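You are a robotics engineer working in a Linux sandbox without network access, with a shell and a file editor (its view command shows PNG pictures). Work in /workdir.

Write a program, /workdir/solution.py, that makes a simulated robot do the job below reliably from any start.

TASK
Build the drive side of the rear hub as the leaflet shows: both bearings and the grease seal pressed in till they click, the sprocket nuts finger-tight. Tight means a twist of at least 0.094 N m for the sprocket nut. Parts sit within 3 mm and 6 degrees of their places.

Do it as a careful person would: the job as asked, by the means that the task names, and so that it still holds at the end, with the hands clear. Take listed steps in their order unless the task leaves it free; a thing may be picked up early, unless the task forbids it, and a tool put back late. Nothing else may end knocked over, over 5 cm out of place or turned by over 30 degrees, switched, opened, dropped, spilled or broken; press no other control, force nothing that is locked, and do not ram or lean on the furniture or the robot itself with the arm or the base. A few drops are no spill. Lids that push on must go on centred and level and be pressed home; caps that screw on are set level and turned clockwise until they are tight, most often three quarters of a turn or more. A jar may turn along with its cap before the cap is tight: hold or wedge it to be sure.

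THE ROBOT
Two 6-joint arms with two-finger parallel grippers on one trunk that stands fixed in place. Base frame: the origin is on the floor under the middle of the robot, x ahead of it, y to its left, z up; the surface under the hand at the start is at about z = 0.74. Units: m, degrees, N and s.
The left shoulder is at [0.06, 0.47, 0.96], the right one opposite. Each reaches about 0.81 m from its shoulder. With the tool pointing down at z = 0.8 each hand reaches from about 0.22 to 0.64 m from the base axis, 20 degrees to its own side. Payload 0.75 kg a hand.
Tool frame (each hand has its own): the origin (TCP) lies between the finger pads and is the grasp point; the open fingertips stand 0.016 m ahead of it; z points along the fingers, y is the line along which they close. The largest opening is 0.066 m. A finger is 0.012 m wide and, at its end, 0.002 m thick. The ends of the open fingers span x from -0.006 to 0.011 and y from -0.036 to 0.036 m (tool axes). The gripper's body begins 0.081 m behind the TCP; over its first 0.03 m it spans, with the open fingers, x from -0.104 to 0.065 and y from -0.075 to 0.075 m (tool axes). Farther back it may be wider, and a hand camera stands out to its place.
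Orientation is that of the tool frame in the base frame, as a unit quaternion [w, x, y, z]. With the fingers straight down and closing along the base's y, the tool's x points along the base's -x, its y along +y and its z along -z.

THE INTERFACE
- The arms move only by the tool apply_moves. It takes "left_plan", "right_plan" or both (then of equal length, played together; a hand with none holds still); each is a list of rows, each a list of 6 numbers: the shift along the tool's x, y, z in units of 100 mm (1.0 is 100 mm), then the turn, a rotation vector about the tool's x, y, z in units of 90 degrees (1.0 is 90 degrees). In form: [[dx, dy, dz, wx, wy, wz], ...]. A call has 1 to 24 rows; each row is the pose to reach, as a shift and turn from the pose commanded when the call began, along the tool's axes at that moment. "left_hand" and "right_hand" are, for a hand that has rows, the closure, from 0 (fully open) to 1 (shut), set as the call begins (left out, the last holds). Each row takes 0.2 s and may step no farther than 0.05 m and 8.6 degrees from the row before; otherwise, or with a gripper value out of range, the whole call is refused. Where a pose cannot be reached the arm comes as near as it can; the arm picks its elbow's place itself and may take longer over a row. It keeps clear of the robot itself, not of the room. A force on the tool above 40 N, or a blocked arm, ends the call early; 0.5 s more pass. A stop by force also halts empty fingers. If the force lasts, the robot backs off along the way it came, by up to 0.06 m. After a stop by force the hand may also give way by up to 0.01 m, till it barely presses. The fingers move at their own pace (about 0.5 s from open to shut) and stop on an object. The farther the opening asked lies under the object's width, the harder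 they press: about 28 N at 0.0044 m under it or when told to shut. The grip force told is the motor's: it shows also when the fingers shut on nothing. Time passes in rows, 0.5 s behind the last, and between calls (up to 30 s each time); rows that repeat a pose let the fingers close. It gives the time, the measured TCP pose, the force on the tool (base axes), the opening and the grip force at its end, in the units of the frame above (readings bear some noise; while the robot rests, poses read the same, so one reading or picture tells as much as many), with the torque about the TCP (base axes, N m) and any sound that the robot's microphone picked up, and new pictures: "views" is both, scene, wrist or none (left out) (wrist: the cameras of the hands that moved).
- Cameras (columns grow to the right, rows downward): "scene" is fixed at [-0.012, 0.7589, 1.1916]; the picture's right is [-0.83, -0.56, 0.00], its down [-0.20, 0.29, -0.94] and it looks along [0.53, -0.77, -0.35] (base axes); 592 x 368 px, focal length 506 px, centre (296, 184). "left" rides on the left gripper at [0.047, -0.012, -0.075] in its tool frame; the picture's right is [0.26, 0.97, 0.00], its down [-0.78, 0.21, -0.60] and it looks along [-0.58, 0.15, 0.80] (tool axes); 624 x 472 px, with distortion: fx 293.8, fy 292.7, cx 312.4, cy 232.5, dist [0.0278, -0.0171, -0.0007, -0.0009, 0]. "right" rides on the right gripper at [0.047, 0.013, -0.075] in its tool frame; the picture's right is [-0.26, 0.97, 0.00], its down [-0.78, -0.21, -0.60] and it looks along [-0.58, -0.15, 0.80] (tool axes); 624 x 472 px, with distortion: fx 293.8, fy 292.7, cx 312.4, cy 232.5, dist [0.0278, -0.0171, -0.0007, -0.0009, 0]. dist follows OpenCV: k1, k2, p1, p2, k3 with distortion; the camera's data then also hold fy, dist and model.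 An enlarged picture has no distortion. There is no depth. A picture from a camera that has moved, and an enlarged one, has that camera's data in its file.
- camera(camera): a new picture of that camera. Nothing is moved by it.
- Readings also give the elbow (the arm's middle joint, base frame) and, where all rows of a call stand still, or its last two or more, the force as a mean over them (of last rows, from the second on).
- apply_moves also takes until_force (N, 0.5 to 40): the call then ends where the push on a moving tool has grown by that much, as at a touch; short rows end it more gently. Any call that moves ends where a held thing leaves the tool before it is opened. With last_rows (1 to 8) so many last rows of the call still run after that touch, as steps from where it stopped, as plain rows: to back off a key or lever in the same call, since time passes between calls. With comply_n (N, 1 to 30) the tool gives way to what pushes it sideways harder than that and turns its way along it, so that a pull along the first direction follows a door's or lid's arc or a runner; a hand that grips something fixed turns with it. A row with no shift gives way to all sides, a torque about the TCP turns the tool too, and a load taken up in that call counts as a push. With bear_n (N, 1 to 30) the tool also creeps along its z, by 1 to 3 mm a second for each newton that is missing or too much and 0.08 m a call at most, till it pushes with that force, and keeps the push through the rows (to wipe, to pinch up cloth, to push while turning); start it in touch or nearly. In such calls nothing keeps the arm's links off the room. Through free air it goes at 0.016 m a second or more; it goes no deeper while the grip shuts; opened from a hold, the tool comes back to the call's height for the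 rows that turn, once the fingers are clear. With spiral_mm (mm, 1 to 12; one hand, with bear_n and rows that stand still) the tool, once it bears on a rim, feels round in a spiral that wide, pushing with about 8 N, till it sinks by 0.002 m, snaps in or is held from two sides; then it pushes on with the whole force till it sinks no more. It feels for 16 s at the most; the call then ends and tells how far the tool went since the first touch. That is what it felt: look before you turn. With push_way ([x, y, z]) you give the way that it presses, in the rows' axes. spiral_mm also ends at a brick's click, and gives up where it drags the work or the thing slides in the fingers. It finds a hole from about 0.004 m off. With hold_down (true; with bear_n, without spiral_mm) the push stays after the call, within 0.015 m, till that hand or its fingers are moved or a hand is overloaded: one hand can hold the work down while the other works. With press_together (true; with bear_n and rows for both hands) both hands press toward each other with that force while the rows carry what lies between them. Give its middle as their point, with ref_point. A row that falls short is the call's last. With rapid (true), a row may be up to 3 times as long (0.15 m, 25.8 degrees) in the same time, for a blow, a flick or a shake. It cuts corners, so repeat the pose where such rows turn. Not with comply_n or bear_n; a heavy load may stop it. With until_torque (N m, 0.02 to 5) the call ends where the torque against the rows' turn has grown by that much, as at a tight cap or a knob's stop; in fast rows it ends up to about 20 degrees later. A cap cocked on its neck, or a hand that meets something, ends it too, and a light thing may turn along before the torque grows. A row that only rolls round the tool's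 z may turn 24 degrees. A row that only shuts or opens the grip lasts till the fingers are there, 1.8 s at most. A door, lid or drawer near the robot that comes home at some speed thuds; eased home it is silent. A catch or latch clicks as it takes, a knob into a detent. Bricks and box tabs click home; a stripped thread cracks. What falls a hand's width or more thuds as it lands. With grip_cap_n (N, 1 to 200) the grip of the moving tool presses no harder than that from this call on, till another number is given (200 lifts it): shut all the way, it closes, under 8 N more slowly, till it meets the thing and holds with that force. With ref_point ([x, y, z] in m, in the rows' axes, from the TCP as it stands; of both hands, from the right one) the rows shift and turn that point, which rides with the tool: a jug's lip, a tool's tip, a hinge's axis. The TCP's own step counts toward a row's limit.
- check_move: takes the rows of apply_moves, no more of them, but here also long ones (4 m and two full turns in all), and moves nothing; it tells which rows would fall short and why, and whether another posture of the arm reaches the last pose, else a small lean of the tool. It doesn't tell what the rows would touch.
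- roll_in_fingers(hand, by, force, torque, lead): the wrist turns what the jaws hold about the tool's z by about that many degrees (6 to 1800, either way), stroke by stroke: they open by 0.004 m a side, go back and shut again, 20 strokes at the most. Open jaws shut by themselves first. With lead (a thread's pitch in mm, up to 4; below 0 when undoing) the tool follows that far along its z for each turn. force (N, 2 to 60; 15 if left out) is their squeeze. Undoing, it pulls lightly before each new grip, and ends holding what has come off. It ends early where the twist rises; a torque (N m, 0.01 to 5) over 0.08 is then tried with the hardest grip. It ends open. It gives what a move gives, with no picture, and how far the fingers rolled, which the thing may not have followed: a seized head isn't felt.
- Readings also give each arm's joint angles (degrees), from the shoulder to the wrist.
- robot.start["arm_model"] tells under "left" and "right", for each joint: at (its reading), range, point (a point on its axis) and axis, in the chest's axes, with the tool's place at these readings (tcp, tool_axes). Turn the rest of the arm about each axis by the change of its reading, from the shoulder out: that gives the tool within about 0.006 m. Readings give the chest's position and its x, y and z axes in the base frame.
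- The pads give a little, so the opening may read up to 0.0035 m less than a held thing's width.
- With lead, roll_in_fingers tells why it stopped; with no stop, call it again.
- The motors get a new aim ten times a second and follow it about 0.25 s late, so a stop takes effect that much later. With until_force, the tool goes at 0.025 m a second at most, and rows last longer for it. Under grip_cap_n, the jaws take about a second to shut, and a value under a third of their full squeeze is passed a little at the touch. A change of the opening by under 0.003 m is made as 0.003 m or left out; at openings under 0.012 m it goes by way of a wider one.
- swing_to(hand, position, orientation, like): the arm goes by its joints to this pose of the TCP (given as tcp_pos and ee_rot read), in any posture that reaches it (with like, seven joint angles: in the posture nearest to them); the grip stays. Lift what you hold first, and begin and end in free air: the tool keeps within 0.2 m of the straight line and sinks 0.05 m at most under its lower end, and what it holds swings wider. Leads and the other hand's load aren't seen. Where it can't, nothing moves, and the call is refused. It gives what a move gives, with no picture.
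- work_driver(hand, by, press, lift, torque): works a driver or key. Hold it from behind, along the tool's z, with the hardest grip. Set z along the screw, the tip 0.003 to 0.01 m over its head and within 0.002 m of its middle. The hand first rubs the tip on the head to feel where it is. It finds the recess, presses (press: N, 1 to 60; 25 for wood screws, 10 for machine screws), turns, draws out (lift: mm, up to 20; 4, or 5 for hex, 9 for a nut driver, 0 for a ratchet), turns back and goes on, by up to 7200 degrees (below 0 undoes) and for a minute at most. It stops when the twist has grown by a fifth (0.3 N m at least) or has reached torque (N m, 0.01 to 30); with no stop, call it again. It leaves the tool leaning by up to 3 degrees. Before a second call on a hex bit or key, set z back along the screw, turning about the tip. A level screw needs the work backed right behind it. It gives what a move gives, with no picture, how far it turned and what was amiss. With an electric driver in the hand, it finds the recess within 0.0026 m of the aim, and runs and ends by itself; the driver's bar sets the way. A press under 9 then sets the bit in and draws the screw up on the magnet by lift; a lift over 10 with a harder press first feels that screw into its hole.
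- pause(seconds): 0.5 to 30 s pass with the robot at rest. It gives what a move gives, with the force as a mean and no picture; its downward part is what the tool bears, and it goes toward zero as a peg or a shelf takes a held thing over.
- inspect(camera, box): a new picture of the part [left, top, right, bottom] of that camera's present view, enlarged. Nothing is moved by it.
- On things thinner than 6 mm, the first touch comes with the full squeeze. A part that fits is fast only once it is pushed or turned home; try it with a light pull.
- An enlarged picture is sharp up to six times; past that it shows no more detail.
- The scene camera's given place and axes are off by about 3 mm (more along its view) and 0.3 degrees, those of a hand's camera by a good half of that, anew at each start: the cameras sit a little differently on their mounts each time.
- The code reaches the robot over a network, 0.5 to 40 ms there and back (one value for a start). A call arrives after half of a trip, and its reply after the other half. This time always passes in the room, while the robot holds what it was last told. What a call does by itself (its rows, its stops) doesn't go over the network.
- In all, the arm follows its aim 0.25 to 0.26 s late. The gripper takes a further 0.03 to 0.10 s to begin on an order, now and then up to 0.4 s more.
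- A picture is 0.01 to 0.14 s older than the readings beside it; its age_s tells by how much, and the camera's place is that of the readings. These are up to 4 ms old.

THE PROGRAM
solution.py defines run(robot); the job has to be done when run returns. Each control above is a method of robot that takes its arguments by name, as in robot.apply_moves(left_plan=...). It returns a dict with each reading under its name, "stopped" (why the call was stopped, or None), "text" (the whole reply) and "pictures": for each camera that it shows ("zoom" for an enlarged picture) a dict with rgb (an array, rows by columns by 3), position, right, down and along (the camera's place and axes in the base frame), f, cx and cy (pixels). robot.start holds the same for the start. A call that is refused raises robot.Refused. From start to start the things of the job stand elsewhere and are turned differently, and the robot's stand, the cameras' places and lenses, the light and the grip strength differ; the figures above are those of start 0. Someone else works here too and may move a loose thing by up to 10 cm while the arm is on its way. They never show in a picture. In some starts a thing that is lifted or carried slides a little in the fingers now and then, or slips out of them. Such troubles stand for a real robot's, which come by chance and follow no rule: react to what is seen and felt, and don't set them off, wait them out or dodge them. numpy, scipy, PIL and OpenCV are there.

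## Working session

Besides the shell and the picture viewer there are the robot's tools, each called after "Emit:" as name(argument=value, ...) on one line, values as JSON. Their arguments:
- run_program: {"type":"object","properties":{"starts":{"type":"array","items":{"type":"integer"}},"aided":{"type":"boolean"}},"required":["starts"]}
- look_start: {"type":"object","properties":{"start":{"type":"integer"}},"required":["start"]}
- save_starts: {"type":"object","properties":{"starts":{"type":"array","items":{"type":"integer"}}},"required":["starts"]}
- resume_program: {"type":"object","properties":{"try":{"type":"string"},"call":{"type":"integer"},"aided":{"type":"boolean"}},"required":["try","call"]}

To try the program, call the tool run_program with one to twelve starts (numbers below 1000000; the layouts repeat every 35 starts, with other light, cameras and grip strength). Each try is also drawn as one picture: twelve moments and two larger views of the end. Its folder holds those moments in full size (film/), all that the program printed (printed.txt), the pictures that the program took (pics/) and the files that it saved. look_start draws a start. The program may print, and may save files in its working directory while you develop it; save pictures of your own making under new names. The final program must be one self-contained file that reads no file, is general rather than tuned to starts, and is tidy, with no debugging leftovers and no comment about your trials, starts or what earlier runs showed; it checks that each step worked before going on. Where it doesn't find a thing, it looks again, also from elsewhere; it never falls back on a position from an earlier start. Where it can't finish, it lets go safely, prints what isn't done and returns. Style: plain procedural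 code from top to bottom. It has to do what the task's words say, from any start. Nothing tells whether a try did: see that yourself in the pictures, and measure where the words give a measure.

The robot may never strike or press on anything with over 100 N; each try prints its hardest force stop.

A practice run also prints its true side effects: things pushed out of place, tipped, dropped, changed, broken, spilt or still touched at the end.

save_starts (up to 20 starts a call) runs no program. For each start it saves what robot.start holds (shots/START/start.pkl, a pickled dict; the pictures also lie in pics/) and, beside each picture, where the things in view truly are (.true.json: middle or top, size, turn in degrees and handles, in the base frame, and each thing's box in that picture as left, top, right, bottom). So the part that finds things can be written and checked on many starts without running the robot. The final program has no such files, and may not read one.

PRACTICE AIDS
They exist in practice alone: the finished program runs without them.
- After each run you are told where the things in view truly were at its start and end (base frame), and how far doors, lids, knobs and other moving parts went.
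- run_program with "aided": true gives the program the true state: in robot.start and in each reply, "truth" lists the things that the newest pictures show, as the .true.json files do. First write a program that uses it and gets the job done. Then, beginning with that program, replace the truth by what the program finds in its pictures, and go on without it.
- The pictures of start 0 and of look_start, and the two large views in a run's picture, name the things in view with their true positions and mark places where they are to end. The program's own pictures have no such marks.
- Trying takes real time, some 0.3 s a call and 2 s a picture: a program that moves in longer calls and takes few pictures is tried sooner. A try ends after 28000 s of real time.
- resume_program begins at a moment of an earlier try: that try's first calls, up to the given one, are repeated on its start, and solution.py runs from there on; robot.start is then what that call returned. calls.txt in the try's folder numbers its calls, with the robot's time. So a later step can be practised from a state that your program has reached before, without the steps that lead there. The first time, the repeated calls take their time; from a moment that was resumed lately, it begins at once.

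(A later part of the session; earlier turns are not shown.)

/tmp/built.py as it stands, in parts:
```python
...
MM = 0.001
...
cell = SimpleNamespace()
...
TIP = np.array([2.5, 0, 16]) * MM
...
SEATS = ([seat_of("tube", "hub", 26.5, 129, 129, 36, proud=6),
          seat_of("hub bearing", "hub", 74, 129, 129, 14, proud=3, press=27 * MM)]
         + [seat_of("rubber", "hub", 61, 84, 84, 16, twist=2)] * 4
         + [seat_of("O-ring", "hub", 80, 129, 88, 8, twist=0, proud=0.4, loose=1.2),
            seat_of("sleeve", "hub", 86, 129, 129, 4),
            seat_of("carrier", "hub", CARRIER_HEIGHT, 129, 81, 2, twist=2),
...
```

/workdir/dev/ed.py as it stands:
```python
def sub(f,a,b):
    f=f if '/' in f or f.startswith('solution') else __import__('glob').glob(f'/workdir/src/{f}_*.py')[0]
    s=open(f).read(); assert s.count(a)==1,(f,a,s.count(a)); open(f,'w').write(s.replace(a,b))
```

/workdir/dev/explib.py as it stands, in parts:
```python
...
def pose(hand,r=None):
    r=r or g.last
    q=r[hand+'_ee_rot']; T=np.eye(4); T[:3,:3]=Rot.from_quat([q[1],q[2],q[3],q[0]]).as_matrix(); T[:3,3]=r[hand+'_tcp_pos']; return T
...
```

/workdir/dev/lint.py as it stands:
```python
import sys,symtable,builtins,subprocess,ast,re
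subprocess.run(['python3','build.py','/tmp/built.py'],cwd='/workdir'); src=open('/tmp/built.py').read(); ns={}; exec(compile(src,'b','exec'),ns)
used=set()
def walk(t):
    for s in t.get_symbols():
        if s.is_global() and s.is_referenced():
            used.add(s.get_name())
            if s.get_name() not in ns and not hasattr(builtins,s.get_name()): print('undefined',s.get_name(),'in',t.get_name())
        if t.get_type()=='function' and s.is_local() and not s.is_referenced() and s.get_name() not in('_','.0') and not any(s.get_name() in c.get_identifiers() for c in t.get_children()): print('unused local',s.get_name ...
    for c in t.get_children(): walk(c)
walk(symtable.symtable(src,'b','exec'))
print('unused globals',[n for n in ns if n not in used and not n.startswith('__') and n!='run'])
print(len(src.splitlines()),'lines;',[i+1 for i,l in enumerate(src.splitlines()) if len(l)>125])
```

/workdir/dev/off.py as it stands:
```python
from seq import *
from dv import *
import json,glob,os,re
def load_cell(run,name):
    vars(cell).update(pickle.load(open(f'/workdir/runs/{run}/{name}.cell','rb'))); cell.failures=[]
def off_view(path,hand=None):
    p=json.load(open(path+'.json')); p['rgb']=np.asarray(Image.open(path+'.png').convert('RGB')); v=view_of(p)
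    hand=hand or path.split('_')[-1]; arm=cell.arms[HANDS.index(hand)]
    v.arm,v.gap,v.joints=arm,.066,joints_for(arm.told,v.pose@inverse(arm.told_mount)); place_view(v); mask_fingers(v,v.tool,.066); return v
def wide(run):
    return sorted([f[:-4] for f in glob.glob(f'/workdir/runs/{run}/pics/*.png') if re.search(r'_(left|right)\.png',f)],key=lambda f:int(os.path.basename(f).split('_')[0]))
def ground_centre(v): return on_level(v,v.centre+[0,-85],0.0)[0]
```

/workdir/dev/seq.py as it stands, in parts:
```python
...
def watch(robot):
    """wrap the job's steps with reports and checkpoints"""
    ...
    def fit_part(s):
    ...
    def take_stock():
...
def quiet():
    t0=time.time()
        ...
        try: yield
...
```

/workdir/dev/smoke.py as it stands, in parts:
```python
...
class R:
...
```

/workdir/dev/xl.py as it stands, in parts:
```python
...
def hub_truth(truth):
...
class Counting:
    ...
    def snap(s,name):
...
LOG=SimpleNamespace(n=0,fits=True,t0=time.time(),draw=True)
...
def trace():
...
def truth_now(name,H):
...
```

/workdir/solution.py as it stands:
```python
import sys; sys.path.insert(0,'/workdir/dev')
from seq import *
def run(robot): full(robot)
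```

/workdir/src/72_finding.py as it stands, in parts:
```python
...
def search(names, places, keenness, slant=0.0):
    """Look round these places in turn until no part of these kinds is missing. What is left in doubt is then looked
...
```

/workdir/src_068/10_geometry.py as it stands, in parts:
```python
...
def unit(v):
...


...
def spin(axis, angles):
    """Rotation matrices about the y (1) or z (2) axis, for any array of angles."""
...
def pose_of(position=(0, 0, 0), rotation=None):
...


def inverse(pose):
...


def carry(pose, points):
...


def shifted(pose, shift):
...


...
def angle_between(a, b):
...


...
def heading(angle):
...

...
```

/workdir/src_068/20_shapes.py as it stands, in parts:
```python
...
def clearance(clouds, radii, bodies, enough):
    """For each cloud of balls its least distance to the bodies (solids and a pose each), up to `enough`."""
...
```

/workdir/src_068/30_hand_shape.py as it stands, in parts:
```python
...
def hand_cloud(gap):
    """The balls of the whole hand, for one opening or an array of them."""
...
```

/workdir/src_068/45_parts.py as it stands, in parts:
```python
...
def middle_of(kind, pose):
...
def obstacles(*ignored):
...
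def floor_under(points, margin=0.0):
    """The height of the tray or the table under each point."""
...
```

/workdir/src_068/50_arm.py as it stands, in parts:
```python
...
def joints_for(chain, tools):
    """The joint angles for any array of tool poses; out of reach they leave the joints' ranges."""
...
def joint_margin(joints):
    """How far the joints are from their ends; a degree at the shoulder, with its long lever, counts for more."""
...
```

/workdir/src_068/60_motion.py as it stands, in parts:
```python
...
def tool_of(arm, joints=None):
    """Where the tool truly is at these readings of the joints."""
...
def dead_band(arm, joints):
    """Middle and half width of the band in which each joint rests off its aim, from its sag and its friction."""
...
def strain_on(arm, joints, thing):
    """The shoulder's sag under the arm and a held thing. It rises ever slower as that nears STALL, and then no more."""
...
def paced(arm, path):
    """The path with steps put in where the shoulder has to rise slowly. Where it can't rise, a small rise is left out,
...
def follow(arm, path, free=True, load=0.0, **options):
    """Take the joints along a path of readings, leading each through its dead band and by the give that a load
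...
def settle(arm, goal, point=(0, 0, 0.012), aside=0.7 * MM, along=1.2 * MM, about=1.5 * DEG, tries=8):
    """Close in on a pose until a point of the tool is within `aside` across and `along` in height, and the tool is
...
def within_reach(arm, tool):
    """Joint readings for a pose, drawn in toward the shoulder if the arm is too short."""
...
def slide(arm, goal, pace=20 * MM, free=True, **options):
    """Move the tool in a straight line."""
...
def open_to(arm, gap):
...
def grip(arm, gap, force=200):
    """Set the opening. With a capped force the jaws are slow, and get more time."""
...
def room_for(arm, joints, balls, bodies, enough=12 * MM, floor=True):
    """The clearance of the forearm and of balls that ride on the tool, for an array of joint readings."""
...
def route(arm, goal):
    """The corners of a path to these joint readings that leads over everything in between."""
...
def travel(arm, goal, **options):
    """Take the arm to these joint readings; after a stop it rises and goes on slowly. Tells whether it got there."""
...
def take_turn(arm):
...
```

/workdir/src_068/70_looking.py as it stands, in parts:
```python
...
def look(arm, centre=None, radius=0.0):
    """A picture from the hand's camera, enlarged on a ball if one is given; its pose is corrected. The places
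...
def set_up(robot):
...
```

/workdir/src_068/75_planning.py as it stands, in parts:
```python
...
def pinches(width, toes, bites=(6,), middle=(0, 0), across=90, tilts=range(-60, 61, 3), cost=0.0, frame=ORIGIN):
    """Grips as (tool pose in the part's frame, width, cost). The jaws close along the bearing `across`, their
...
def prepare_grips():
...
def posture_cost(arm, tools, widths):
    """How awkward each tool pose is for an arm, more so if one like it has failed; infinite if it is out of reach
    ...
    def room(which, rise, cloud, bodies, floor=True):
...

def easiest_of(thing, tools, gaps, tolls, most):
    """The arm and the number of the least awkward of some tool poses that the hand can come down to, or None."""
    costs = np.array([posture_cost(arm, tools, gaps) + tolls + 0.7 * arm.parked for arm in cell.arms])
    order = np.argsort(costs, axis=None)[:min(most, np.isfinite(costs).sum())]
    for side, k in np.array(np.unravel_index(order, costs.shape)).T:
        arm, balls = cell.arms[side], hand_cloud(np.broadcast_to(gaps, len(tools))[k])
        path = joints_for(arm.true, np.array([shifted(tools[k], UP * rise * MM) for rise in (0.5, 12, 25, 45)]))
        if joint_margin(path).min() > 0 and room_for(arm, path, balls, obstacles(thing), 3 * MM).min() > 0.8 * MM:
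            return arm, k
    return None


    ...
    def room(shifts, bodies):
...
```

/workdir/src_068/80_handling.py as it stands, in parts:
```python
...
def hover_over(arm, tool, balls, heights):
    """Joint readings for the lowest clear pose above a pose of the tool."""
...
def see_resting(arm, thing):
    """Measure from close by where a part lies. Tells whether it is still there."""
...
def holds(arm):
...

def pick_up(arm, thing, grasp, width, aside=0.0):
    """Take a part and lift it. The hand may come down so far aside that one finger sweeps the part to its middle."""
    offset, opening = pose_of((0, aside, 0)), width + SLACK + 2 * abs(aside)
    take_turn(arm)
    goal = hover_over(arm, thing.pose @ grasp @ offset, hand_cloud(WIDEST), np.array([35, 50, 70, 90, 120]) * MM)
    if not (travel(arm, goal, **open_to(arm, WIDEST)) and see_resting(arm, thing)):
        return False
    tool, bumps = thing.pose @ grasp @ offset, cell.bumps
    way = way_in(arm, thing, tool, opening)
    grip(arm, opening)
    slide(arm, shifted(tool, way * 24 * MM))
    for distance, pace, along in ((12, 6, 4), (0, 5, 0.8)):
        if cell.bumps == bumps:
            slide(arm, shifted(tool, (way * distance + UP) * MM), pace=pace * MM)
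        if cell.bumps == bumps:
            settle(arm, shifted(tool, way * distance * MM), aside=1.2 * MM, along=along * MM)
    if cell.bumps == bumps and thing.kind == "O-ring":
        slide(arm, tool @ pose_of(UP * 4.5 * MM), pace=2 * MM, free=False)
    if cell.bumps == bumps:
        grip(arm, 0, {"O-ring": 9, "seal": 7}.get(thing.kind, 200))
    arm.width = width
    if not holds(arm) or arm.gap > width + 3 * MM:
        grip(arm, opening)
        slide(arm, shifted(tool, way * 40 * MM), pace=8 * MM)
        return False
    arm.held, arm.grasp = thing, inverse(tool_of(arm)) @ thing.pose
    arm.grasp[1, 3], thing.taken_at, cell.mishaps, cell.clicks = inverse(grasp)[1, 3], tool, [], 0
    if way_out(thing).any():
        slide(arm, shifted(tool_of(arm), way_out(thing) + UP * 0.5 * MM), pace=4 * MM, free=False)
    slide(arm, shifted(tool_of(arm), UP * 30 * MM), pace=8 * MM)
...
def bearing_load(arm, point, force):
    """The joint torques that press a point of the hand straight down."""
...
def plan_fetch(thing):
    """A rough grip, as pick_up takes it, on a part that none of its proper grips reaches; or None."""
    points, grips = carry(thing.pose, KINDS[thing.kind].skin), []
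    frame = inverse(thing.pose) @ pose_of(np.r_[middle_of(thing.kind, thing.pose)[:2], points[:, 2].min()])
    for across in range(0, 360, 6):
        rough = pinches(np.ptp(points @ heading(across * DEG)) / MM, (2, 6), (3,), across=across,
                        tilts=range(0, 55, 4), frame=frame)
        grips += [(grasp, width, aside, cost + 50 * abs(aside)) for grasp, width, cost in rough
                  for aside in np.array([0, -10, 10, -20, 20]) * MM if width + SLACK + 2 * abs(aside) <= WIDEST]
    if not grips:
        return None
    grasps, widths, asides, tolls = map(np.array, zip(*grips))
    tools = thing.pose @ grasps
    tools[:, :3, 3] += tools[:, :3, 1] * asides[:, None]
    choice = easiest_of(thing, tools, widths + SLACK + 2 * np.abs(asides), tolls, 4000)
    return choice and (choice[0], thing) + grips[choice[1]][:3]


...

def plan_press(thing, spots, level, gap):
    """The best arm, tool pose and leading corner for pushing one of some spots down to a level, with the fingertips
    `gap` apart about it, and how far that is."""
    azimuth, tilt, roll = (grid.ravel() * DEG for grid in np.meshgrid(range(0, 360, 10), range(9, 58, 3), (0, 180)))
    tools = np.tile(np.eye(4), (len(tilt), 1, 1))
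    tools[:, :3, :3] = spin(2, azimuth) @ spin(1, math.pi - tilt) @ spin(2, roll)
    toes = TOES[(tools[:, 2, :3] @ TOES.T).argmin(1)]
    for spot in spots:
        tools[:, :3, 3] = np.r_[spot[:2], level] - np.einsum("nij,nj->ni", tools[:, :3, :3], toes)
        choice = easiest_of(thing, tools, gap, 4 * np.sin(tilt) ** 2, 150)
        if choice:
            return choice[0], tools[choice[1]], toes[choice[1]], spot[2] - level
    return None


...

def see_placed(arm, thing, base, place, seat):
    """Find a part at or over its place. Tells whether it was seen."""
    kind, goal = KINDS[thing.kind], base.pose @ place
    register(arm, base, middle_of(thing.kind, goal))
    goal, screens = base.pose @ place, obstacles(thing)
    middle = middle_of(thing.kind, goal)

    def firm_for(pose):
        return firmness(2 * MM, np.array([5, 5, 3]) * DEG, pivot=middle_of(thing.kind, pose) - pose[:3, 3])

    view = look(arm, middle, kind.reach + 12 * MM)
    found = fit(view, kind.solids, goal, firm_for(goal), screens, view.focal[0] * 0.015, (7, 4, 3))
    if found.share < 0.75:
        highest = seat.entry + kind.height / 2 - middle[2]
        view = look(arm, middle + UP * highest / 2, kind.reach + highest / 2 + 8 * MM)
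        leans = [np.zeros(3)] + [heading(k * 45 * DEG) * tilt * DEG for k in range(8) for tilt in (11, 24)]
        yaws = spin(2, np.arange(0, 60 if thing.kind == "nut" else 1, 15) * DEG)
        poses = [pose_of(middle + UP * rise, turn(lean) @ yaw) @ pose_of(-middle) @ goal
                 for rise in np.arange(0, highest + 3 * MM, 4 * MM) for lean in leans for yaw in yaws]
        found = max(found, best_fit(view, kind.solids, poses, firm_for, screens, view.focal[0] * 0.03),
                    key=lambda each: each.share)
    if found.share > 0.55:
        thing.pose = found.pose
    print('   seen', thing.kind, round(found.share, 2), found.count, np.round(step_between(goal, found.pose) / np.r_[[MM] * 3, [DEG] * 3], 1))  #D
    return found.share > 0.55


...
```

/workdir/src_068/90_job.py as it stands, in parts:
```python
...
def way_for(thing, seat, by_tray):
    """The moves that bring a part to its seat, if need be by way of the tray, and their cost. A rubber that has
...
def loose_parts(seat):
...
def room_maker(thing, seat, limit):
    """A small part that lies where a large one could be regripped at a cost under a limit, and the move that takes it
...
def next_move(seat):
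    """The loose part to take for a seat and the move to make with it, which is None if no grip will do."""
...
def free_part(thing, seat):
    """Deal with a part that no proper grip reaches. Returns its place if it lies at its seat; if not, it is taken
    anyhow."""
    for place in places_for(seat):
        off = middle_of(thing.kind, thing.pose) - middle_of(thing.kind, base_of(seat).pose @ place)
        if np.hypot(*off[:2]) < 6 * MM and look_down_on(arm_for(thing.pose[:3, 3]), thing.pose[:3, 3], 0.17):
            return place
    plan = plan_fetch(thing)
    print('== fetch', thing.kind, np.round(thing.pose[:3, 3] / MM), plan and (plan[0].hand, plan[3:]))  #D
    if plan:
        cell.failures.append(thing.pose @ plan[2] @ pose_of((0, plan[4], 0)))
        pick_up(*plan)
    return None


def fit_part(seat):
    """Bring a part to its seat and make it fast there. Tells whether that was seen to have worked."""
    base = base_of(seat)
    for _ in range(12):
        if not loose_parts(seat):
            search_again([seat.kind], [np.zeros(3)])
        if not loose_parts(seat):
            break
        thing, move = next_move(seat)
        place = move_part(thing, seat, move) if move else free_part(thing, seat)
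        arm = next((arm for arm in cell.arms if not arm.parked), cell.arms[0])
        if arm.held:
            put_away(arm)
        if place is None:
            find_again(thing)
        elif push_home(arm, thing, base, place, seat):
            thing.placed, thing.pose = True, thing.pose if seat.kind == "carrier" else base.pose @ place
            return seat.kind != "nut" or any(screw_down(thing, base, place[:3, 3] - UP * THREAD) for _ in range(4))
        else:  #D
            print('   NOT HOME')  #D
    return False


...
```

```bash
cd /workdir/dev; export OMP_NUM_THREADS=1; cat > pl12.py <<'E'
from off import *
import sys,time
prepare_grips()
def end(th,site,side,number):
    K=KINDS[th.kind]; b=site.cost[side,:,number].argmin(); T=site.pose@K.turns[b]@K.grips[number]; arm=cell.arms[side]; J=joints_for(arm.true,T)
    return f'[{r1(site.pose[:2,3])} tl {angle_between(T[:3,2],-UP)/DEG:.0f} e {J[2]/DEG:.0f} s {strain_on(arm,J,th)/DEG:.2f} c {site.cost[side,b,number]:.1f}]'
for s in map(int,sys.argv[1:]):
    for c,k in (('s7',8),('s11',12)):
        try: load_cell(f'068_start{s}',c)
        except FileNotFoundError: continue
        seat=SEATS[k]; th=loose_parts(seat)
        if not th: continue
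        th=th[0]; mv,cost=way_for(th,seat,False)
        if cost>=REGRIP+4: mv,cost=way_for(th,seat,True)
        print(s,seat.kind,round(cost,1),' ; '.join(HANDS[m[0]][0]+end(th,m[2],m[0],m[1])+'>'+end(th,m[3],m[0],m[1]) for m in mv),flush=True)
E
python3 pl12.py 40 42 44 52 37 48 54; python3 - <<'E'
from ed import sub
sub('75','''        strain = strain_on(arm, joints_for(arm.true, tools[np.isfinite(costs)]), thing)
        costs[np.isfinite(costs)] += (2000 if place is None else 30) * np.maximum(0, strain / STALL - 0.87) ** 2
''','''        joints = joints_for(arm.true, tools[np.isfinite(costs)])
        strain = strain_on(arm, joints, thing) / STALL
        costs[np.isfinite(costs)] += ((2000 if place is None else 30) * np.maximum(0, strain - 0.87) ** 2
                                      + 60 * np.maximum(0, strain / np.sin(joints[:, 2]) - 1.35) ** 2)
''')
sub('75','''    `climb` above, and may be let go up to `drop` above it. A site on the work has its `place` there."""''','''    `climb` above, and may be let go up to `drop` above it. A site on the work has its `place` there. A strained
    shoulder can't lift, and with a stretched elbow its friction reads as a force that stops the arm."""''')
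E
echo; python3 pl12.py 40 42 44 52 37 48 54
```

```text
40 carrier 7.3 r[[63.7, -193.2] tl 45 e 56 s 1.90 c 1.1]>[[0.0, 0.0] tl 45 e 48 s 1.99 c 1.2]
40 sprocket 9.6 r[[-107.5, -270.2] tl 39 e 114 s 1.40 c 0.7]>[[0.3, 0.4] tl 39 e 45 s 2.26 c 3.9]
42 carrier inf 
42 sprocket 89.0 l[[-107.6, -270.2] tl 48 e 47 s 2.31 c 80.6]>[[0.3, -0.1] tl 48 e 77 s 1.90 c 3.3]
44 carrier 11.9 r[[44.4, -184.9] tl 57 e 53 s 1.90 c 2.6]>[[0.0, 0.0] tl 57 e 25 s 2.12 c 4.3]
44 sprocket 11.4 r[[-107.4, -270.0] tl 48 e 77 s 1.68 c 1.1]>[[-0.0, -0.4] tl 48 e 38 s 2.36 c 5.2]
52 carrier 12.5 r[[45.0, -185.5] tl 57 e 56 s 1.91 c 3.1]>[[0.0, 0.0] tl 57 e 24 s 2.12 c 4.4]
52 sprocket 10.9 r[[-106.9, -270.0] tl 45 e 75 s 1.74 c 0.9]>[[-0.2, -0.5] tl 45 e 39 s 2.35 c 5.0]
37 carrier 11.1 r[[60.0, -225.1] tl 27 e 57 s 1.88 c 0.3]>[[-145.8, -135.9] tl 27 e 69 s 1.70 c 0.3] ; l[[-145.8, -135.9] tl 15 e 51 s 1.87 c 0.2]>[[0.0, 0.0] tl 15 e 49 s 1.84 c 0.2]
48 carrier 6.5 l[[44.8, -184.7] tl 39 e 58 s 1.90 c 0.8]>[[0.0, 0.0] tl 39 e 73 s 1.59 c 0.7]
48 sprocket 12.4 l[[-107.5, -270.1] tl 48 e 79 s 1.96 c 4.0]>[[0.1, 0.6] tl 48 e 72 s 1.74 c 3.3]
54 carrier 5.6 r[[44.7, -185.3] tl 24 e 71 s 1.72 c 0.3]>[[0.0, 0.0] tl 24 e 49 s 1.88 c 0.3]
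54 sprocket 7.9 r[[-107.3, -269.9] tl 18 e 103 s 1.37 c 0.2]>[[0.3, -0.3] tl 18 e 49 s 2.09 c 2.7]

40 carrier 7.3 r[[63.7, -193.2] tl 45 e 56 s 1.90 c 1.1]>[[0.0, 0.0] tl 45 e 48 s 1.99 c 1.2]
40 sprocket 9.7 r[[-107.5, -270.2] tl 42 e 86 s 1.61 c 0.8]>[[0.3, 0.4] tl 42 e 50 s 2.24 c 3.9]
42 carrier inf 
42 sprocket 89.8 l[[-107.6, -270.2] tl 48 e 47 s 2.31 c 81.4]>[[0.3, -0.1] tl 48 e 77 s 1.90 c 3.3]
44 carrier 18.3 r[[44.4, -184.9] tl 33 e 56 s 1.89 c 0.5]>[[-25.8, -155.9] tl 33 e 52 s 1.87 c 0.5] ; l[[-25.8, -155.9] tl 51 e 55 s 1.96 c 5.8]>[[0.0, 0.0] tl 51 e 65 s 1.77 c 1.5]
44 sprocket 22.1 r[[-107.4, -270.0] tl 48 e 77 s 1.68 c 1.1]>[[-0.0, -0.4] tl 48 e 38 s 2.36 c 16.0]
52 carrier 22.8 r[[45.0, -185.5] tl 36 e 56 s 1.91 c 1.2]>[[-25.8, -155.9] tl 36 e 66 s 1.81 c 0.6] ; r[[-25.8, -155.9] tl 51 e 55 s 1.87 c 4.3]>[[0.0, 0.0] tl 51 e 40 s 2.07 c 6.8]
52 sprocket 14.7 r[[-106.9, -270.0] tl 48 e 79 s 1.83 c 1.1]>[[-0.2, -0.5] tl 48 e 43 s 2.34 c 8.6]
37 carrier 11.1 r[[60.0, -225.1] tl 27 e 57 s 1.88 c 0.3]>[[-145.8, -135.9] tl 27 e 69 s 1.70 c 0.3] ; l[[-145.8, -135.9] tl 15 e 51 s 1.87 c 0.2]>[[0.0, 0.0] tl 15 e 49 s 1.84 c 0.2]
48 carrier 6.5 l[[44.8, -184.7] tl 39 e 58 s 1.90 c 0.8]>[[0.0, 0.0] tl 39 e 73 s 1.59 c 0.7]
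48 sprocket 12.4 l[[-107.5, -270.1] tl 48 e 79 s 1.96 c 4.0]>[[0.1, 0.6] tl 48 e 72 s 1.74 c 3.3]
54 carrier 5.6 r[[44.7, -185.3] tl 24 e 71 s 1.72 c 0.3]>[[0.0, 0.0] tl 24 e 49 s 1.88 c 0.3]
54 sprocket 7.9 r[[-107.3, -269.9] tl 18 e 103 s 1.37 c 0.2]>[[0.3, -0.3] tl 18 e 49 s 2.09 c 2.7]
```

```bash
cd /workdir/dev; export OMP_NUM_THREADS=1; python3 - <<'E'
from ed import sub
sub('60','''def spaced(arm, corners, pace):''','''def rubs_hard(arm, joints):
    """Whether, under a heavy part, the friction of shoulder and elbow against each other would read as a force that
    comes near to stopping the arm."""
    torques = dead_band(arm, joints)[1] * STIFFNESS
    force = (torques[1] + 1.6 * torques[2]) / (arm.told.lengths[0] * math.sin(joints[2]))
    return bool(arm.held) and KINDS[arm.held.kind].mass > 0.2 and force > 31


def staggered(arm, path):
    """The path with shoulder and elbow moving in turn, the rising one first, where they would rub too hard."""
    steps = [arm.joints]
    for joints in path:
        move = joints - steps[-1]
        if move[1] * move[2] < 0 and rubs_hard(arm, joints):
            count = math.ceil(np.abs(move[1:3]).min() / (1.2 * DEG))
            for stair in np.linspace(steps[-1], joints, count + 1)[1:]:
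                steps += [stair - np.r_[0, move[1:3].clip(0), 0, 0, 0] / count, stair]
        else:
            steps.append(joints)
    return steps[1:]


def spaced(arm, corners, pace):''')
sub('60','''    path, aims, previous = paced(arm, path), [], arm.joints
''','''    path, aims, previous = staggered(arm, paced(arm, path)) if free else paced(arm, path), [], arm.joints
''')
sub('60','''        aims.append(joints - middle + lead + load / STIFFNESS)
''','''        if free and lead[1] * lead[2] < 0 and rubs_hard(arm, joints):
            lead[1 + np.abs(way[1:3]).argmin()] = 0.0
        aims.append(joints - middle + lead + load / STIFFNESS)
''')
sub('90','''room_maker(thing, seat, cost - 15) if thing.kind in CIRCLES and cost > 30 else None''','''room_maker(thing, seat, cost - 4) if thing.kind in CIRCLES and cost > 20 else None''')
E
python3 - <<'E'
from off import *
prepare_grips()
import time
for s,c,k in ((44,'s11',12),(52,'s7',8),(42,'s11',12),(42,'s7',8)):
    load_cell(f'068_start{s}',c); t=time.time(); th,mv=next_move(SEATS[k]); print(s,th.kind,r1(th.pose[:3,3]),mv and (HANDS[mv[0]],r1(mv[3].pose[:3,3])),round(time.time()-t))
E
```

```text
44 nut [-159.0, -107.7, 0.0] ('left', [-132.2, -32.3, 0.0]) 7
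52 carrier [45.0, -185.5, 0.2] ('right', [-25.8, -155.9, 0.0]) 2
42 nut [-124.3, -97.4, 0.0] ('left', [-142.2, -32.3, 0.0]) 6
42 carrier bearing [-80.6, -154.3, 0.0] ('right', [-160.9, -151.0, 0.0]) 1
```

```bash
cd /workdir/dev; export OMP_NUM_THREADS=1; python3 - <<'E'
from ed import sub
sub('80','''def pick_up(arm, thing, grasp, width, aside=0.0):
    """Take a part and lift it. The hand may come down so far aside that one finger sweeps the part to its middle."""
    offset, opening = pose_of((0, aside, 0)), width + SLACK + 2 * abs(aside)
    take_turn(arm)
    goal = hover_over(arm, thing.pose @ grasp @ offset, hand_cloud(WIDEST), np.array([35, 50, 70, 90, 120]) * MM)
    if not (travel(arm, goal, **open_to(arm, WIDEST)) and see_resting(arm, thing)):
        return False
''','''def approach(arm, thing, grasp):
    """Bring the open hand over a pose in a part's frame and measure where the part is. Tells whether it is there."""
    take_turn(arm)
    goal = hover_over(arm, thing.pose @ grasp, hand_cloud(WIDEST), np.array([35, 50, 70, 90, 120]) * MM)
    return travel(arm, goal, **open_to(arm, WIDEST)) and see_resting(arm, thing)


def pick_up(arm, thing, grasp, width, aside=0.0, rough=False):
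    """Take a part and lift it. The hand may come down so far aside that one finger sweeps the part to its middle. In a
    rough grip the part may turn, and then be narrower."""
    offset, opening = pose_of((0, aside, 0)), width + SLACK + 2 * abs(aside)
    if not approach(arm, thing, grasp @ offset):
        return False
''')
sub('80','''    arm.width = width
    if not holds''','''    arm.width = min(width, arm.gap + 2 * MM) if rough else width
    if not holds''')
sub('80','''    frame = inverse(thing.pose) @ pose_of(np.r_[middle_of(thing.kind, thing.pose)[:2], points[:, 2].min()])
    for across in range(0, 360, 6):
        rough = pinches(np.ptp(points @ heading(across * DEG)) / MM, (2, 6), (3,), across=across,
''','''    frame = inverse(thing.pose) @ pose_of(np.r_[middle_of(thing.kind, thing.pose)[:2], points[:, 2].min()])
    toes = [toe for toe in (2, 6, 11, 15) if toe == 2 or toe * MM < 0.55 * np.ptp(points[:, 2])]
    for across in range(0, 360, 6):
        rough = pinches(np.ptp(points @ heading(across * DEG)) / MM, toes, (3,), across=across,
''')
sub('80','''    choice = easiest_of(thing, tools, widths + SLACK + 2 * np.abs(asides), tolls, 4000)
''','''    choice = easiest_of(thing, tools, widths + SLACK + 2 * np.abs(asides), tolls, 6000, 4 * MM)
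''')
sub('75','''def easiest_of(thing, tools, gaps, tolls, most):
    """The arm and the number of the least awkward of some tool poses that the hand can come down to, or None."""
    costs = np.array([posture_cost(arm, tools, gaps) + tolls + 0.7 * arm.parked for arm in cell.arms])
''','''def easiest_of(thing, tools, gaps, tolls, most, spare=0.0):
    """The arm and the number of the least awkward of some tool poses that the hand can come down to, with some reach
    to spare; or None."""
    costs = np.array([posture_cost(arm, tools, gaps) + tolls + 0.7 * arm.parked for arm in cell.arms])
    for arm, cost in zip(cell.arms, costs):
        farther = tools.copy()
        farther[:, :3, 3] += spare * (unit(tools[:, :3, 3] - arm.true.shoulder) - UP / 2)
        cost[joint_margin(joints_for(arm.true, farther)) < 2 * DEG] = np.inf
''')
sub('80','''def plan_press(thing, spots, level, gap):
    """The best arm, tool pose and leading corner for pushing one of some spots down to a level, with the fingertips
    `gap` apart about it, and how far that is."""
    azimuth, tilt, roll = (grid.ravel() * DEG for grid in np.meshgrid(range(0, 360, 10), range(9, 58, 3), (0, 180)))
''','''def plan_press(thing, spots, level, gap, rolls=(0, 180), most=150, spare=0.0):
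    """The best arm, tool pose and leading corner for pushing one of some spots down to a level, with the fingertips
    `gap` apart about it, and how far that is."""
    azimuth, tilt, roll = (grid.ravel() * DEG for grid in np.meshgrid(range(0, 360, 10), range(9, 58, 3), rolls))
''')
sub('80','''4 * np.sin(tilt) ** 2, 150)''','''4 * np.sin(tilt) ** 2, most, spare)''')
sub('80','''def see_placed(arm''','''def plan_drag(thing):
    """The arm, the pose and the leading corner of shut fingertips on top of a part, and the way that leads most into
    the open; or None."""
    points, ways = carry(thing.pose, KINDS[thing.kind].skin), spin(2, np.arange(0, 360, 20) * DEG)[:, :, 0]
    top = points[points[:, 2] > points[:, 2].max() - 2 * MM].mean(0)
    plan = plan_press(thing, [top], points[:, 2].max() - 1.5 * MM, 0.0, range(0, 360, 15), 4000, 4 * MM)
    if plan is None:
        return None
    (arm, tool, toe, _), costs = plan, []
    for way in ways:
        shifts = np.outer([8, 16, 24], way) * MM
        tools, clouds = np.array([shifted(tool, shift) for shift in shifts]), points + shifts[:, None]
        rooms = room_for(arm, joints_for(arm.true, tools), hand_cloud(0.0), obstacles(thing), 30 * MM, floor=False)
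        free = np.minimum(clearance(clouds, np.zeros(len(points)), obstacles(thing), 3 * MM),
                          (clouds[..., 2] - floor_under(clouds)).min(1))
        costs.append(posture_cost(arm, tools[-1:], 0.0)[0] - 0.3 * rooms.mean() / MM + 10 * (free < -1.5 * MM).sum())
    return (arm, tool, toe, ways[np.argmin(costs)]) if np.isfinite(min(costs)) else None


def drag(thing, arm, tool, toe, way):
    """Draw a part along under a fingertip."""
    grasp = inverse(thing.pose) @ tool
    if approach(arm, thing, grasp):
        tool = thing.pose @ grasp
        grip(arm, 0)
        slide(arm, shifted(tool, UP * 12 * MM), pace=8 * MM)
        settle(arm, shifted(tool, UP * 6 * MM), toe, aside=1 * MM, along=2 * MM)
        shifts = [UP * rise * MM for rise in (4, 2, 0, 0)] + [way * length * MM for length in range(3, 40, 3)]
        follow(arm, [within_reach(arm, shifted(tool, shift)) for shift in shifts], free=False,
               load=bearing_load(arm, toe, 2.5))
        slide(arm, shifted(tool_of(arm), UP * 45 * MM), pace=6 * MM)
        grip(arm, WIDEST)


def see_placed(arm''')
sub('90','''    """Deal with a part that no proper grip reaches. Returns its place if it lies at its seat; if not, it is taken
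    anyhow."""''','''    """Deal with a part that no proper grip reaches. Returns its place if it lies at its seat; if not, it is taken
    anyhow, or drawn into the open where that can't be done or has failed."""''')
sub('90','''    plan = plan_fetch(thing)
    print('== fetch', thing.kind, np.round(thing.pose[:3, 3] / MM), plan and (plan[0].hand, plan[3:]))  #D
    if plan:
        cell.failures.append(thing.pose @ plan[2] @ pose_of((0, plan[4], 0)))
        pick_up(*plan)
    return None
''','''    tried = sum(np.linalg.norm(failed[:3, 3] - middle_of(thing.kind, thing.pose)) < 40 * MM for failed in cell.failures)
    fetch = plan_fetch(thing)
    pull = plan_drag(thing) if fetch is None or tried % 2 else None
    print('== free', thing.kind, np.round(middle_of(thing.kind, thing.pose) / MM), fetch and (fetch[0].hand, fetch[3:]), pull and (pull[0].hand, np.round(pull[3], 1), np.round(joints_for(pull[0].true, pull[1]) / DEG)))  #D
    if pull:
        cell.failures.append(pull[1])
        drag(thing, *pull)
    elif fetch:
        cell.failures.append(thing.pose @ fetch[2] @ pose_of((0, fetch[4], 0)))
        pick_up(*fetch, rough=True)
    return None
''')
sub('90','for _ in range(12):','for _ in range(16):')
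E
cat > pl13.py <<'E'
from off import *
import time
prepare_grips()
for s,c,kind in ((44,'s12','nut'),(53,'s12','nut'),(45,'s1','rubber')):
    load_cell(f'068_start{s}',c); th=max([t for t in cell.things if t.kind==kind],key=lambda t:t.pose[0,3]); t=time.time()
    f=plan_fetch(th); t1=time.time(); d=plan_drag(th)
    print(s,r1(middle_of(kind,th.pose)),f and (f[0].hand,f[3:],np.round(joints_for(f[0].true,th.pose@f[2])/DEG)),round(t1-t),'|',d and (d[0].hand,np.round(d[3],1),np.round(joints_for(d[0].true,d[1])/DEG),r1(room_for(d[0],joints_for(d[0].true,d[1])[None],hand_cloud(0.),obstacles(th),.03,False))),round(time.time()-t1),flush=True)
E
python3 pl13.py
```

```text
44 [135.2, 11.9, -2.5] None 2 | None 4
53 [144.1, -13.4, -3.9] None 1 | ('right', array([ 0.5, -0.9,  0. ]), array([26., 78., 39., 61., 38., 66.]), [1.7]) 2
45 [132.6, 64.3, 5.3] ('left', (0.054154774169874687, 0.0), array([ -24.,   65.,   52.,   -8.,   46., -140.])) 0 | ('left', array([0.5, 0.9, 0. ]), array([ -26.,   65.,   49.,    2.,   52., -147.]), [12.3]) 0
```

```bash
cd /workdir/dev; export OMP_NUM_THREADS=1; cat > pl14.py <<'E'
from off import *
prepare_grips()
for c in ('stock','s12'):
    load_cell('068_start44',c); th=max([t for t in cell.things if t.kind=='nut'],key=lambda t:t.pose[0,3]); arm=cell.arms[0]
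    points=carry(th.pose,KINDS['nut'].skin); top=points[points[:,2]>points[:,2].max()-.002].mean(0); print(c,r1(top),r1(points[:,2].max()))
    az,tl,ro=(g.ravel()*DEG for g in np.meshgrid(range(250,360,3),range(30,67,3),range(0,360,10)))
    T=np.tile(np.eye(4),(len(az),1,1)); T[:,:3,:3]=spin(2,az)@spin(1,math.pi-tl)@spin(2,ro); toes=TOES[(T[:,2,:3]@TOES.T).argmin(1)]
    T[:,:3,3]=np.r_[top[:2],points[:,2].max()-.0015]-np.einsum('nij,nj->ni',T[:,:3,:3],toes)
    pc=posture_cost(arm,T,0.); ok=np.flatnonzero(np.isfinite(pc)); J=joints_for(arm.true,T)
    F=T.copy(); F[:,:3,3]+=.004*(unit(T[:,:3,3]-arm.true.shoulder)-UP/2); sp=joint_margin(joints_for(arm.true,F))
    r=room_for(arm,J[ok],hand_cloud(0.),obstacles(th),.03,False)
    for k in np.argsort(-r)[:8]:
        i=ok[k]; print(r1(r[k]),round(az[i]/DEG),round(tl[i]/DEG),round(ro[i]/DEG),np.round(J[i]/DEG),round(pc[i],1),'spare',round(sp[i]/DEG,1),'rank',(pc+4*np.sin(tl)**2<pc[i]+4*np.sin(tl[i])**2).sum())
E
python3 pl14.py
```

```text
stock [136.8, 12.3, 4.0] 4.0
9.5 295 42 70 [-22.  80.  28. -42.  44. 132.] 5.3 spare 0.5 rank 3309
5.7 295 42 60 [-22.  81.  28. -42.  45. 122.] 5.5 spare -0.6 rank 3408
5.1 295 45 70 [-22.  79.  32. -48.  42. 138.] 5.2 spare 4.6 rank 3379
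5.0 298 42 70 [-23.  79.  32. -42.  41. 130.] 4.6 spare 5.8 rank 2976
5.0 292 45 70 [-21.  81.  29. -48.  45. 140.] 6.0 spare -1.4 rank 3623
4.1 298 42 140 [ -22.   81.   27.  -40.   43. -161.] 4.0 spare -1.9 rank 2520
3.7 295 48 130 [ -20.   81.   31.  -53.   41. -157.] 4.5 spare -0.2 rank 3138
2.5 298 39 70 [-23.  80.  27. -36.  45. 124.] 5.1 spare 0.2 rank 3101
s12 [136.8, 12.3, 4.0] 4.0
5.9 292 51 50 [-20.  80.  34. -60.  42. 131.] 6.5 spare 2.8 rank 3894
5.8 292 48 50 [-21.  80.  31. -54.  44. 125.] 6.2 spare 0.8 rank 3790
3.6 292 45 60 [-21.  81.  28. -48.  45. 129.] 6.1 spare -1.4 rank 3703
3.3 295 51 50 [-21.  78.  37. -61.  38. 131.] 5.9 spare 8.4 rank 3762
2.7 292 57 40 [-19.  80.  37. -73.  41. 134.] 7.4 spare 3.1 rank 4045
2.5 292 54 50 [-20.  80.  36. -67.  41. 138.] 7.0 spare 3.7 rank 3997
1.9 292 54 40 [-20.  80.  35. -66.  42. 127.] 6.9 spare 3.0 rank 3979
1.7 295 42 60 [-22.  80.  28. -42.  45. 122.] 5.4 spare 0.4 rank 3427
```

```bash
cd /workdir/dev; export OMP_NUM_THREADS=1; python3 - <<'E'
from ed import sub
sub('80','''def plan_press(thing, spots, level, gap, rolls=(0, 180), most=150, spare=0.0):
    """The best arm, tool pose and leading corner for pushing one of some spots down to a level, with the fingertips
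    `gap` apart about it, and how far that is."""
    azimuth, tilt, roll = (grid.ravel() * DEG for grid in np.meshgrid(range(0, 360, 10), range(9, 58, 3), rolls))
    tools = np.tile(np.eye(4), (len(tilt), 1, 1))
    tools[:, :3, :3] = spin(2, azimuth) @ spin(1, math.pi - tilt) @ spin(2, roll)
    toes = TOES[(tools[:, 2, :3] @ TOES.T).argmin(1)]
    for spot in spots:
        tools[:, :3, 3] = np.r_[spot[:2], level] - np.einsum("nij,nj->ni", tools[:, :3, :3], toes)
        choice = easiest_of(thing, tools, gap, 4 * np.sin(tilt) ** 2, most, spare)
''','''def pointing_at(point, angles):
    """Tool poses, for rows of azimuth, tilt and roll, whose lowest corner is at a point; and those corners."""
    tools = np.tile(np.eye(4), (len(angles), 1, 1))
    tools[:, :3, :3] = spin(2, angles[:, 0]) @ spin(1, math.pi - angles[:, 1]) @ spin(2, angles[:, 2])
    toes = TOES[(tools[:, 2, :3] @ TOES.T).argmin(1)]
    tools[:, :3, 3] = point - np.einsum("nij,nj->ni", tools[:, :3, :3], toes)
    return tools, toes


def plan_press(thing, spots, level, gap):
    """The best arm, tool pose and leading corner for pushing one of some spots down to a level, with the fingertips
    `gap` apart about it, and how far that is."""
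    angles = np.array(list(itertools.product(range(0, 360, 10), range(9, 58, 3), (0, 180)))) * DEG
    for spot in spots:
        tools, toes = pointing_at(np.r_[spot[:2], level], angles)
        choice = easiest_of(thing, tools, gap, 4 * np.sin(angles[:, 1]) ** 2, 150)
''')
s=open('/workdir/src/80_handling.py').read()
a=s.index('def plan_drag'); b=s.index('def drag')
s=s[:a]+'''def roomiest_touch(thing, arm, point):
    """The cost, tool pose and leading corner of shut fingertips at a point, sought ever finer where there is room."""
    angles = np.array(list(itertools.product(range(0, 360, 12), range(18, 64, 9), range(0, 360, 30)))) * DEG
    for step in np.array([6, 3, 1.5, 0]) * DEG:
        tools, toes = pointing_at(point, angles)
        costs = posture_cost(arm, tools, 0.0) + np.where(can_spare(arm, tools, 3 * MM), 0, np.inf)
        fair = np.flatnonzero(np.isfinite(costs))
        if not len(fair):
            return np.inf, None, None
        rooms = room_for(arm, joints_for(arm.true, tools[fair]), hand_cloud(0.0), obstacles(thing), 10 * MM, floor=False)
        costs[fair] += 10 - rooms / MM
        angles = (angles[np.argsort(costs)[:12], None] + step * (np.array(list(np.ndindex(3, 3, 3))) - 1)).reshape(-1, 3)
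    best = costs[fair].argmin()
    return costs[fair[best]] if rooms[best] > 0 else np.inf, tools[fair[best]], toes[fair[best]]


def plan_drag(thing):
    """The arm, the pose and the leading corner of shut fingertips on top of a part, and the way that leads most into
    the open; or None."""
    points, ways = carry(thing.pose, KINDS[thing.kind].skin), spin(2, np.arange(0, 360, 20) * DEG)[:, :, 0]
    top = points[points[:, 2] > points[:, 2].max() - 2 * MM].mean(0) - UP * 1 * MM
    cost, tool, toe, arm = min(((*roomiest_touch(thing, arm, top), arm) for arm in cell.arms), key=lambda touch: touch[0])
    costs = []
    for way in ways if np.isfinite(cost) else ():
        shifts = np.outer([8, 16, 24], way) * MM
        tools, clouds = np.array([shifted(tool, shift) for shift in shifts]), points + shifts[:, None]
        rooms = room_for(arm, joints_for(arm.true, tools), hand_cloud(0.0), obstacles(thing), 30 * MM, floor=False)
        free = np.minimum(clearance(clouds, np.zeros(len(points)), obstacles(thing), 3 * MM),
                          (clouds[..., 2] - floor_under(clouds)).min(1))
        costs.append(posture_cost(arm, tools[-1:], 0.0)[0] - 0.3 * rooms.mean() / MM + 10 * (free < -1.5 * MM).sum())
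    return (arm, tool, toe, ways[np.argmin(costs)]) if np.isfinite(costs).any() else None


'''+s[b:]
open('/workdir/src/80_handling.py','w').write(s)
sub('75','''    for arm, cost in zip(cell.arms, costs):
        farther = tools.copy()
        farther[:, :3, 3] += spare * (unit(tools[:, :3, 3] - arm.true.shoulder) - UP / 2)
        cost[joint_margin(joints_for(arm.true, farther)) < 2 * DEG] = np.inf
''','''    costs[~np.array([can_spare(arm, tools, spare) for arm in cell.arms])] = np.inf
''')
sub('75','''def easiest_of(''','''def can_spare(arm, tools, spare):
    """Which tool poses an arm would still reach if they turned out so much farther and lower."""
    farther = tools.copy()
    farther[:, :3, 3] += spare * (unit(tools[:, :3, 3] - arm.true.shoulder) - UP / 2)
    return joint_margin(joints_for(arm.true, farther)) > 2 * DEG


def easiest_of(''')
E
python3 pl13.py
```

```text
44 [135.2, 11.9, -2.5] None 2 | ('left', array([-0.2,  1. ,  0. ]), array([-20.,  81.,  32., -60.,  44., 131.]), [7.6]) 1
53 [144.1, -13.4, -3.9] None 1 | ('right', array([ 0.5, -0.9,  0. ]), array([25., 80., 35., 59., 43., 63.]), [10.8]) 0
45 [132.6, 64.3, 5.3] ('left', (0.054154774169874687, 0.0), array([ -24.,   65.,   52.,   -8.,   46., -140.])) 0 | ('left', array([0.5, 0.9, 0. ]), array([ -26.,   64.,   51.,    0.,   50., -151.]), [12.5]) 0
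```

```bash
cd /workdir/dev; export OMP_NUM_THREADS=1; sed -n 40,47p xl.py; cat > exp.py <<'E'
from seq import *
import os,re
def start_no():
    m=re.search(r'start(\d+)',os.getcwd()); return int(m[1]) if m else -1
def with_drops(rng,todo):
    """let the held part go somewhere on its way, as often as todo says for its kind"""
    t0=dv.travel
    def travel(arm,goal,**o):
        if arm.held and todo.get(arm.held.kind,0)>0 and sys._getframe(1).f_code.co_name in('set_down','put_on_tray') and dv.holds(arm):
            kind=arm.held.kind; todo[kind]-=1
            path=dv.spaced(arm,dv.route(arm,goal),.042); k=int(rng.uniform(.1,1)*len(path))
            if k: dv.follow(arm,path[:k])
            at=carry(tool_of(arm),TIP)
            dv.follow(arm,path[k:k+1] or [arm.joints],**dv.open_to(arm,min(.066,arm.gap+.012))); cell.mishaps.append(carry(tool_of(arm),TIP))
            ok=t0(arm,goal,**o); dv.grip(arm,0)
            cell.robot.snap(f'drop{cell.robot.n}')
            print('  DROP',kind,cell.robot.n-1,f'{k}/{len(path)} at',np.round(at/MM),'truth',truth_now(kind,cell.H))
            return ok
        return t0(arm,goal,**o)
    dv.travel=travel
def prefer_behind(kind):
    lp=dv.loose_parts
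    def loose_parts(seat):
        L=lp(seat)
        if seat.kind==kind and L and not any(t.placed and t.kind==kind for t in cell.things): return [max(L,key=lambda t:t.pose[0,3])]
        return L
    dv.loose_parts=loose_parts
    d0=dv.drag
    def drag(thing,*a):
        d0(thing,*a); dv.look(a[0]); print('  dragged',truth_now(thing.kind,cell.H))
    dv.drag=drag
def go(robot,seats,drops=None,behind=None,limit=3300):
  with quiet():
    r=Counting(robot); trace(); LOG.settles=LOG.grips=False; LOG.callers={'see_resting','see_held','register','see_placed','see_nut'}; watch(r)
    T0=time.time(); dv.set_up(r); dv.prepare_grips()
    try: cell.H=hub_truth(robot.start['truth'])
    except Exception: cell.H=np.zeros(3)
    if drops: with_drops(np.random.default_rng(start_no()),dict(drops))
    if behind: prefer_behind(behind)
    if dv.take_stock():
        for k in seats:
            if time.time()-T0>limit: break
            if not dv.fit_part(SEATS[k]) and k in(8,12): break
E
cat > sol_exp.py <<'E'
import sys; sys.path.insert(0,'/workdir/dev')
from exp import *
def run(robot):
    s=start_no()
    A=([0,1,2,6,7,3],{'tube':1,'hub bearing':1,'rubber':2,'O-ring':1,'sleeve':1})
    B=([7,8,9,10,11,12,13],{'carrier':1,'carrier bearing':1,'seal':1,'collar':1,'sprocket':1,'nut':1})
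    if s in(44,53,-1): go(robot,[7,8,12,13],None,'nut')
    elif s==45: go(robot,[2,0,1,6,7],dict(A[1],rubber=0),'rubber')
    elif s in(52,42): go(robot,[7,8,12,13,14],{'nut':2})
    elif s in(37,38,41,46): go(robot,*B)
    else: go(robot,*A)
E
cp sol_exp.py ../solution.py; python3 smoke.py; python3 lint.py | grep -v "unused local\| in top"
```

```text
    vars(cell).update(pickle.load(open('/workdir/runs/'+path+'.cell','rb'))); cell.robot=robot
    if not hasattr(cell,'clicks'): cell.clicks=0
    if not hasattr(cell,'bumps'): cell.bumps=0
    if not hasattr(cell,'mishaps'): cell.mishaps=[]
    for a in cell.arms: a.read_mount=None
# ---- tracing of the src functions
LOG=SimpleNamespace(n=0,fits=True,t0=time.time(),draw=True)
def r1(v,u=MM): return np.round(np.asarray(v)/u,1).tolist()
smoke ok
  !! 3 apply_moves left force
     at ['follow', 'travel', 'park', 'take_stock', 'take_stock'] right [0.282, -0.0599, 1.0854] [61.5, 24.6, 0.0, 50.4, 0.1, 105.7, 61.1] [0.5, 1.5, 0.3] 0.066

unused globals []
2466 lines; [746, 1319, 1347, 1516, 1881]
```

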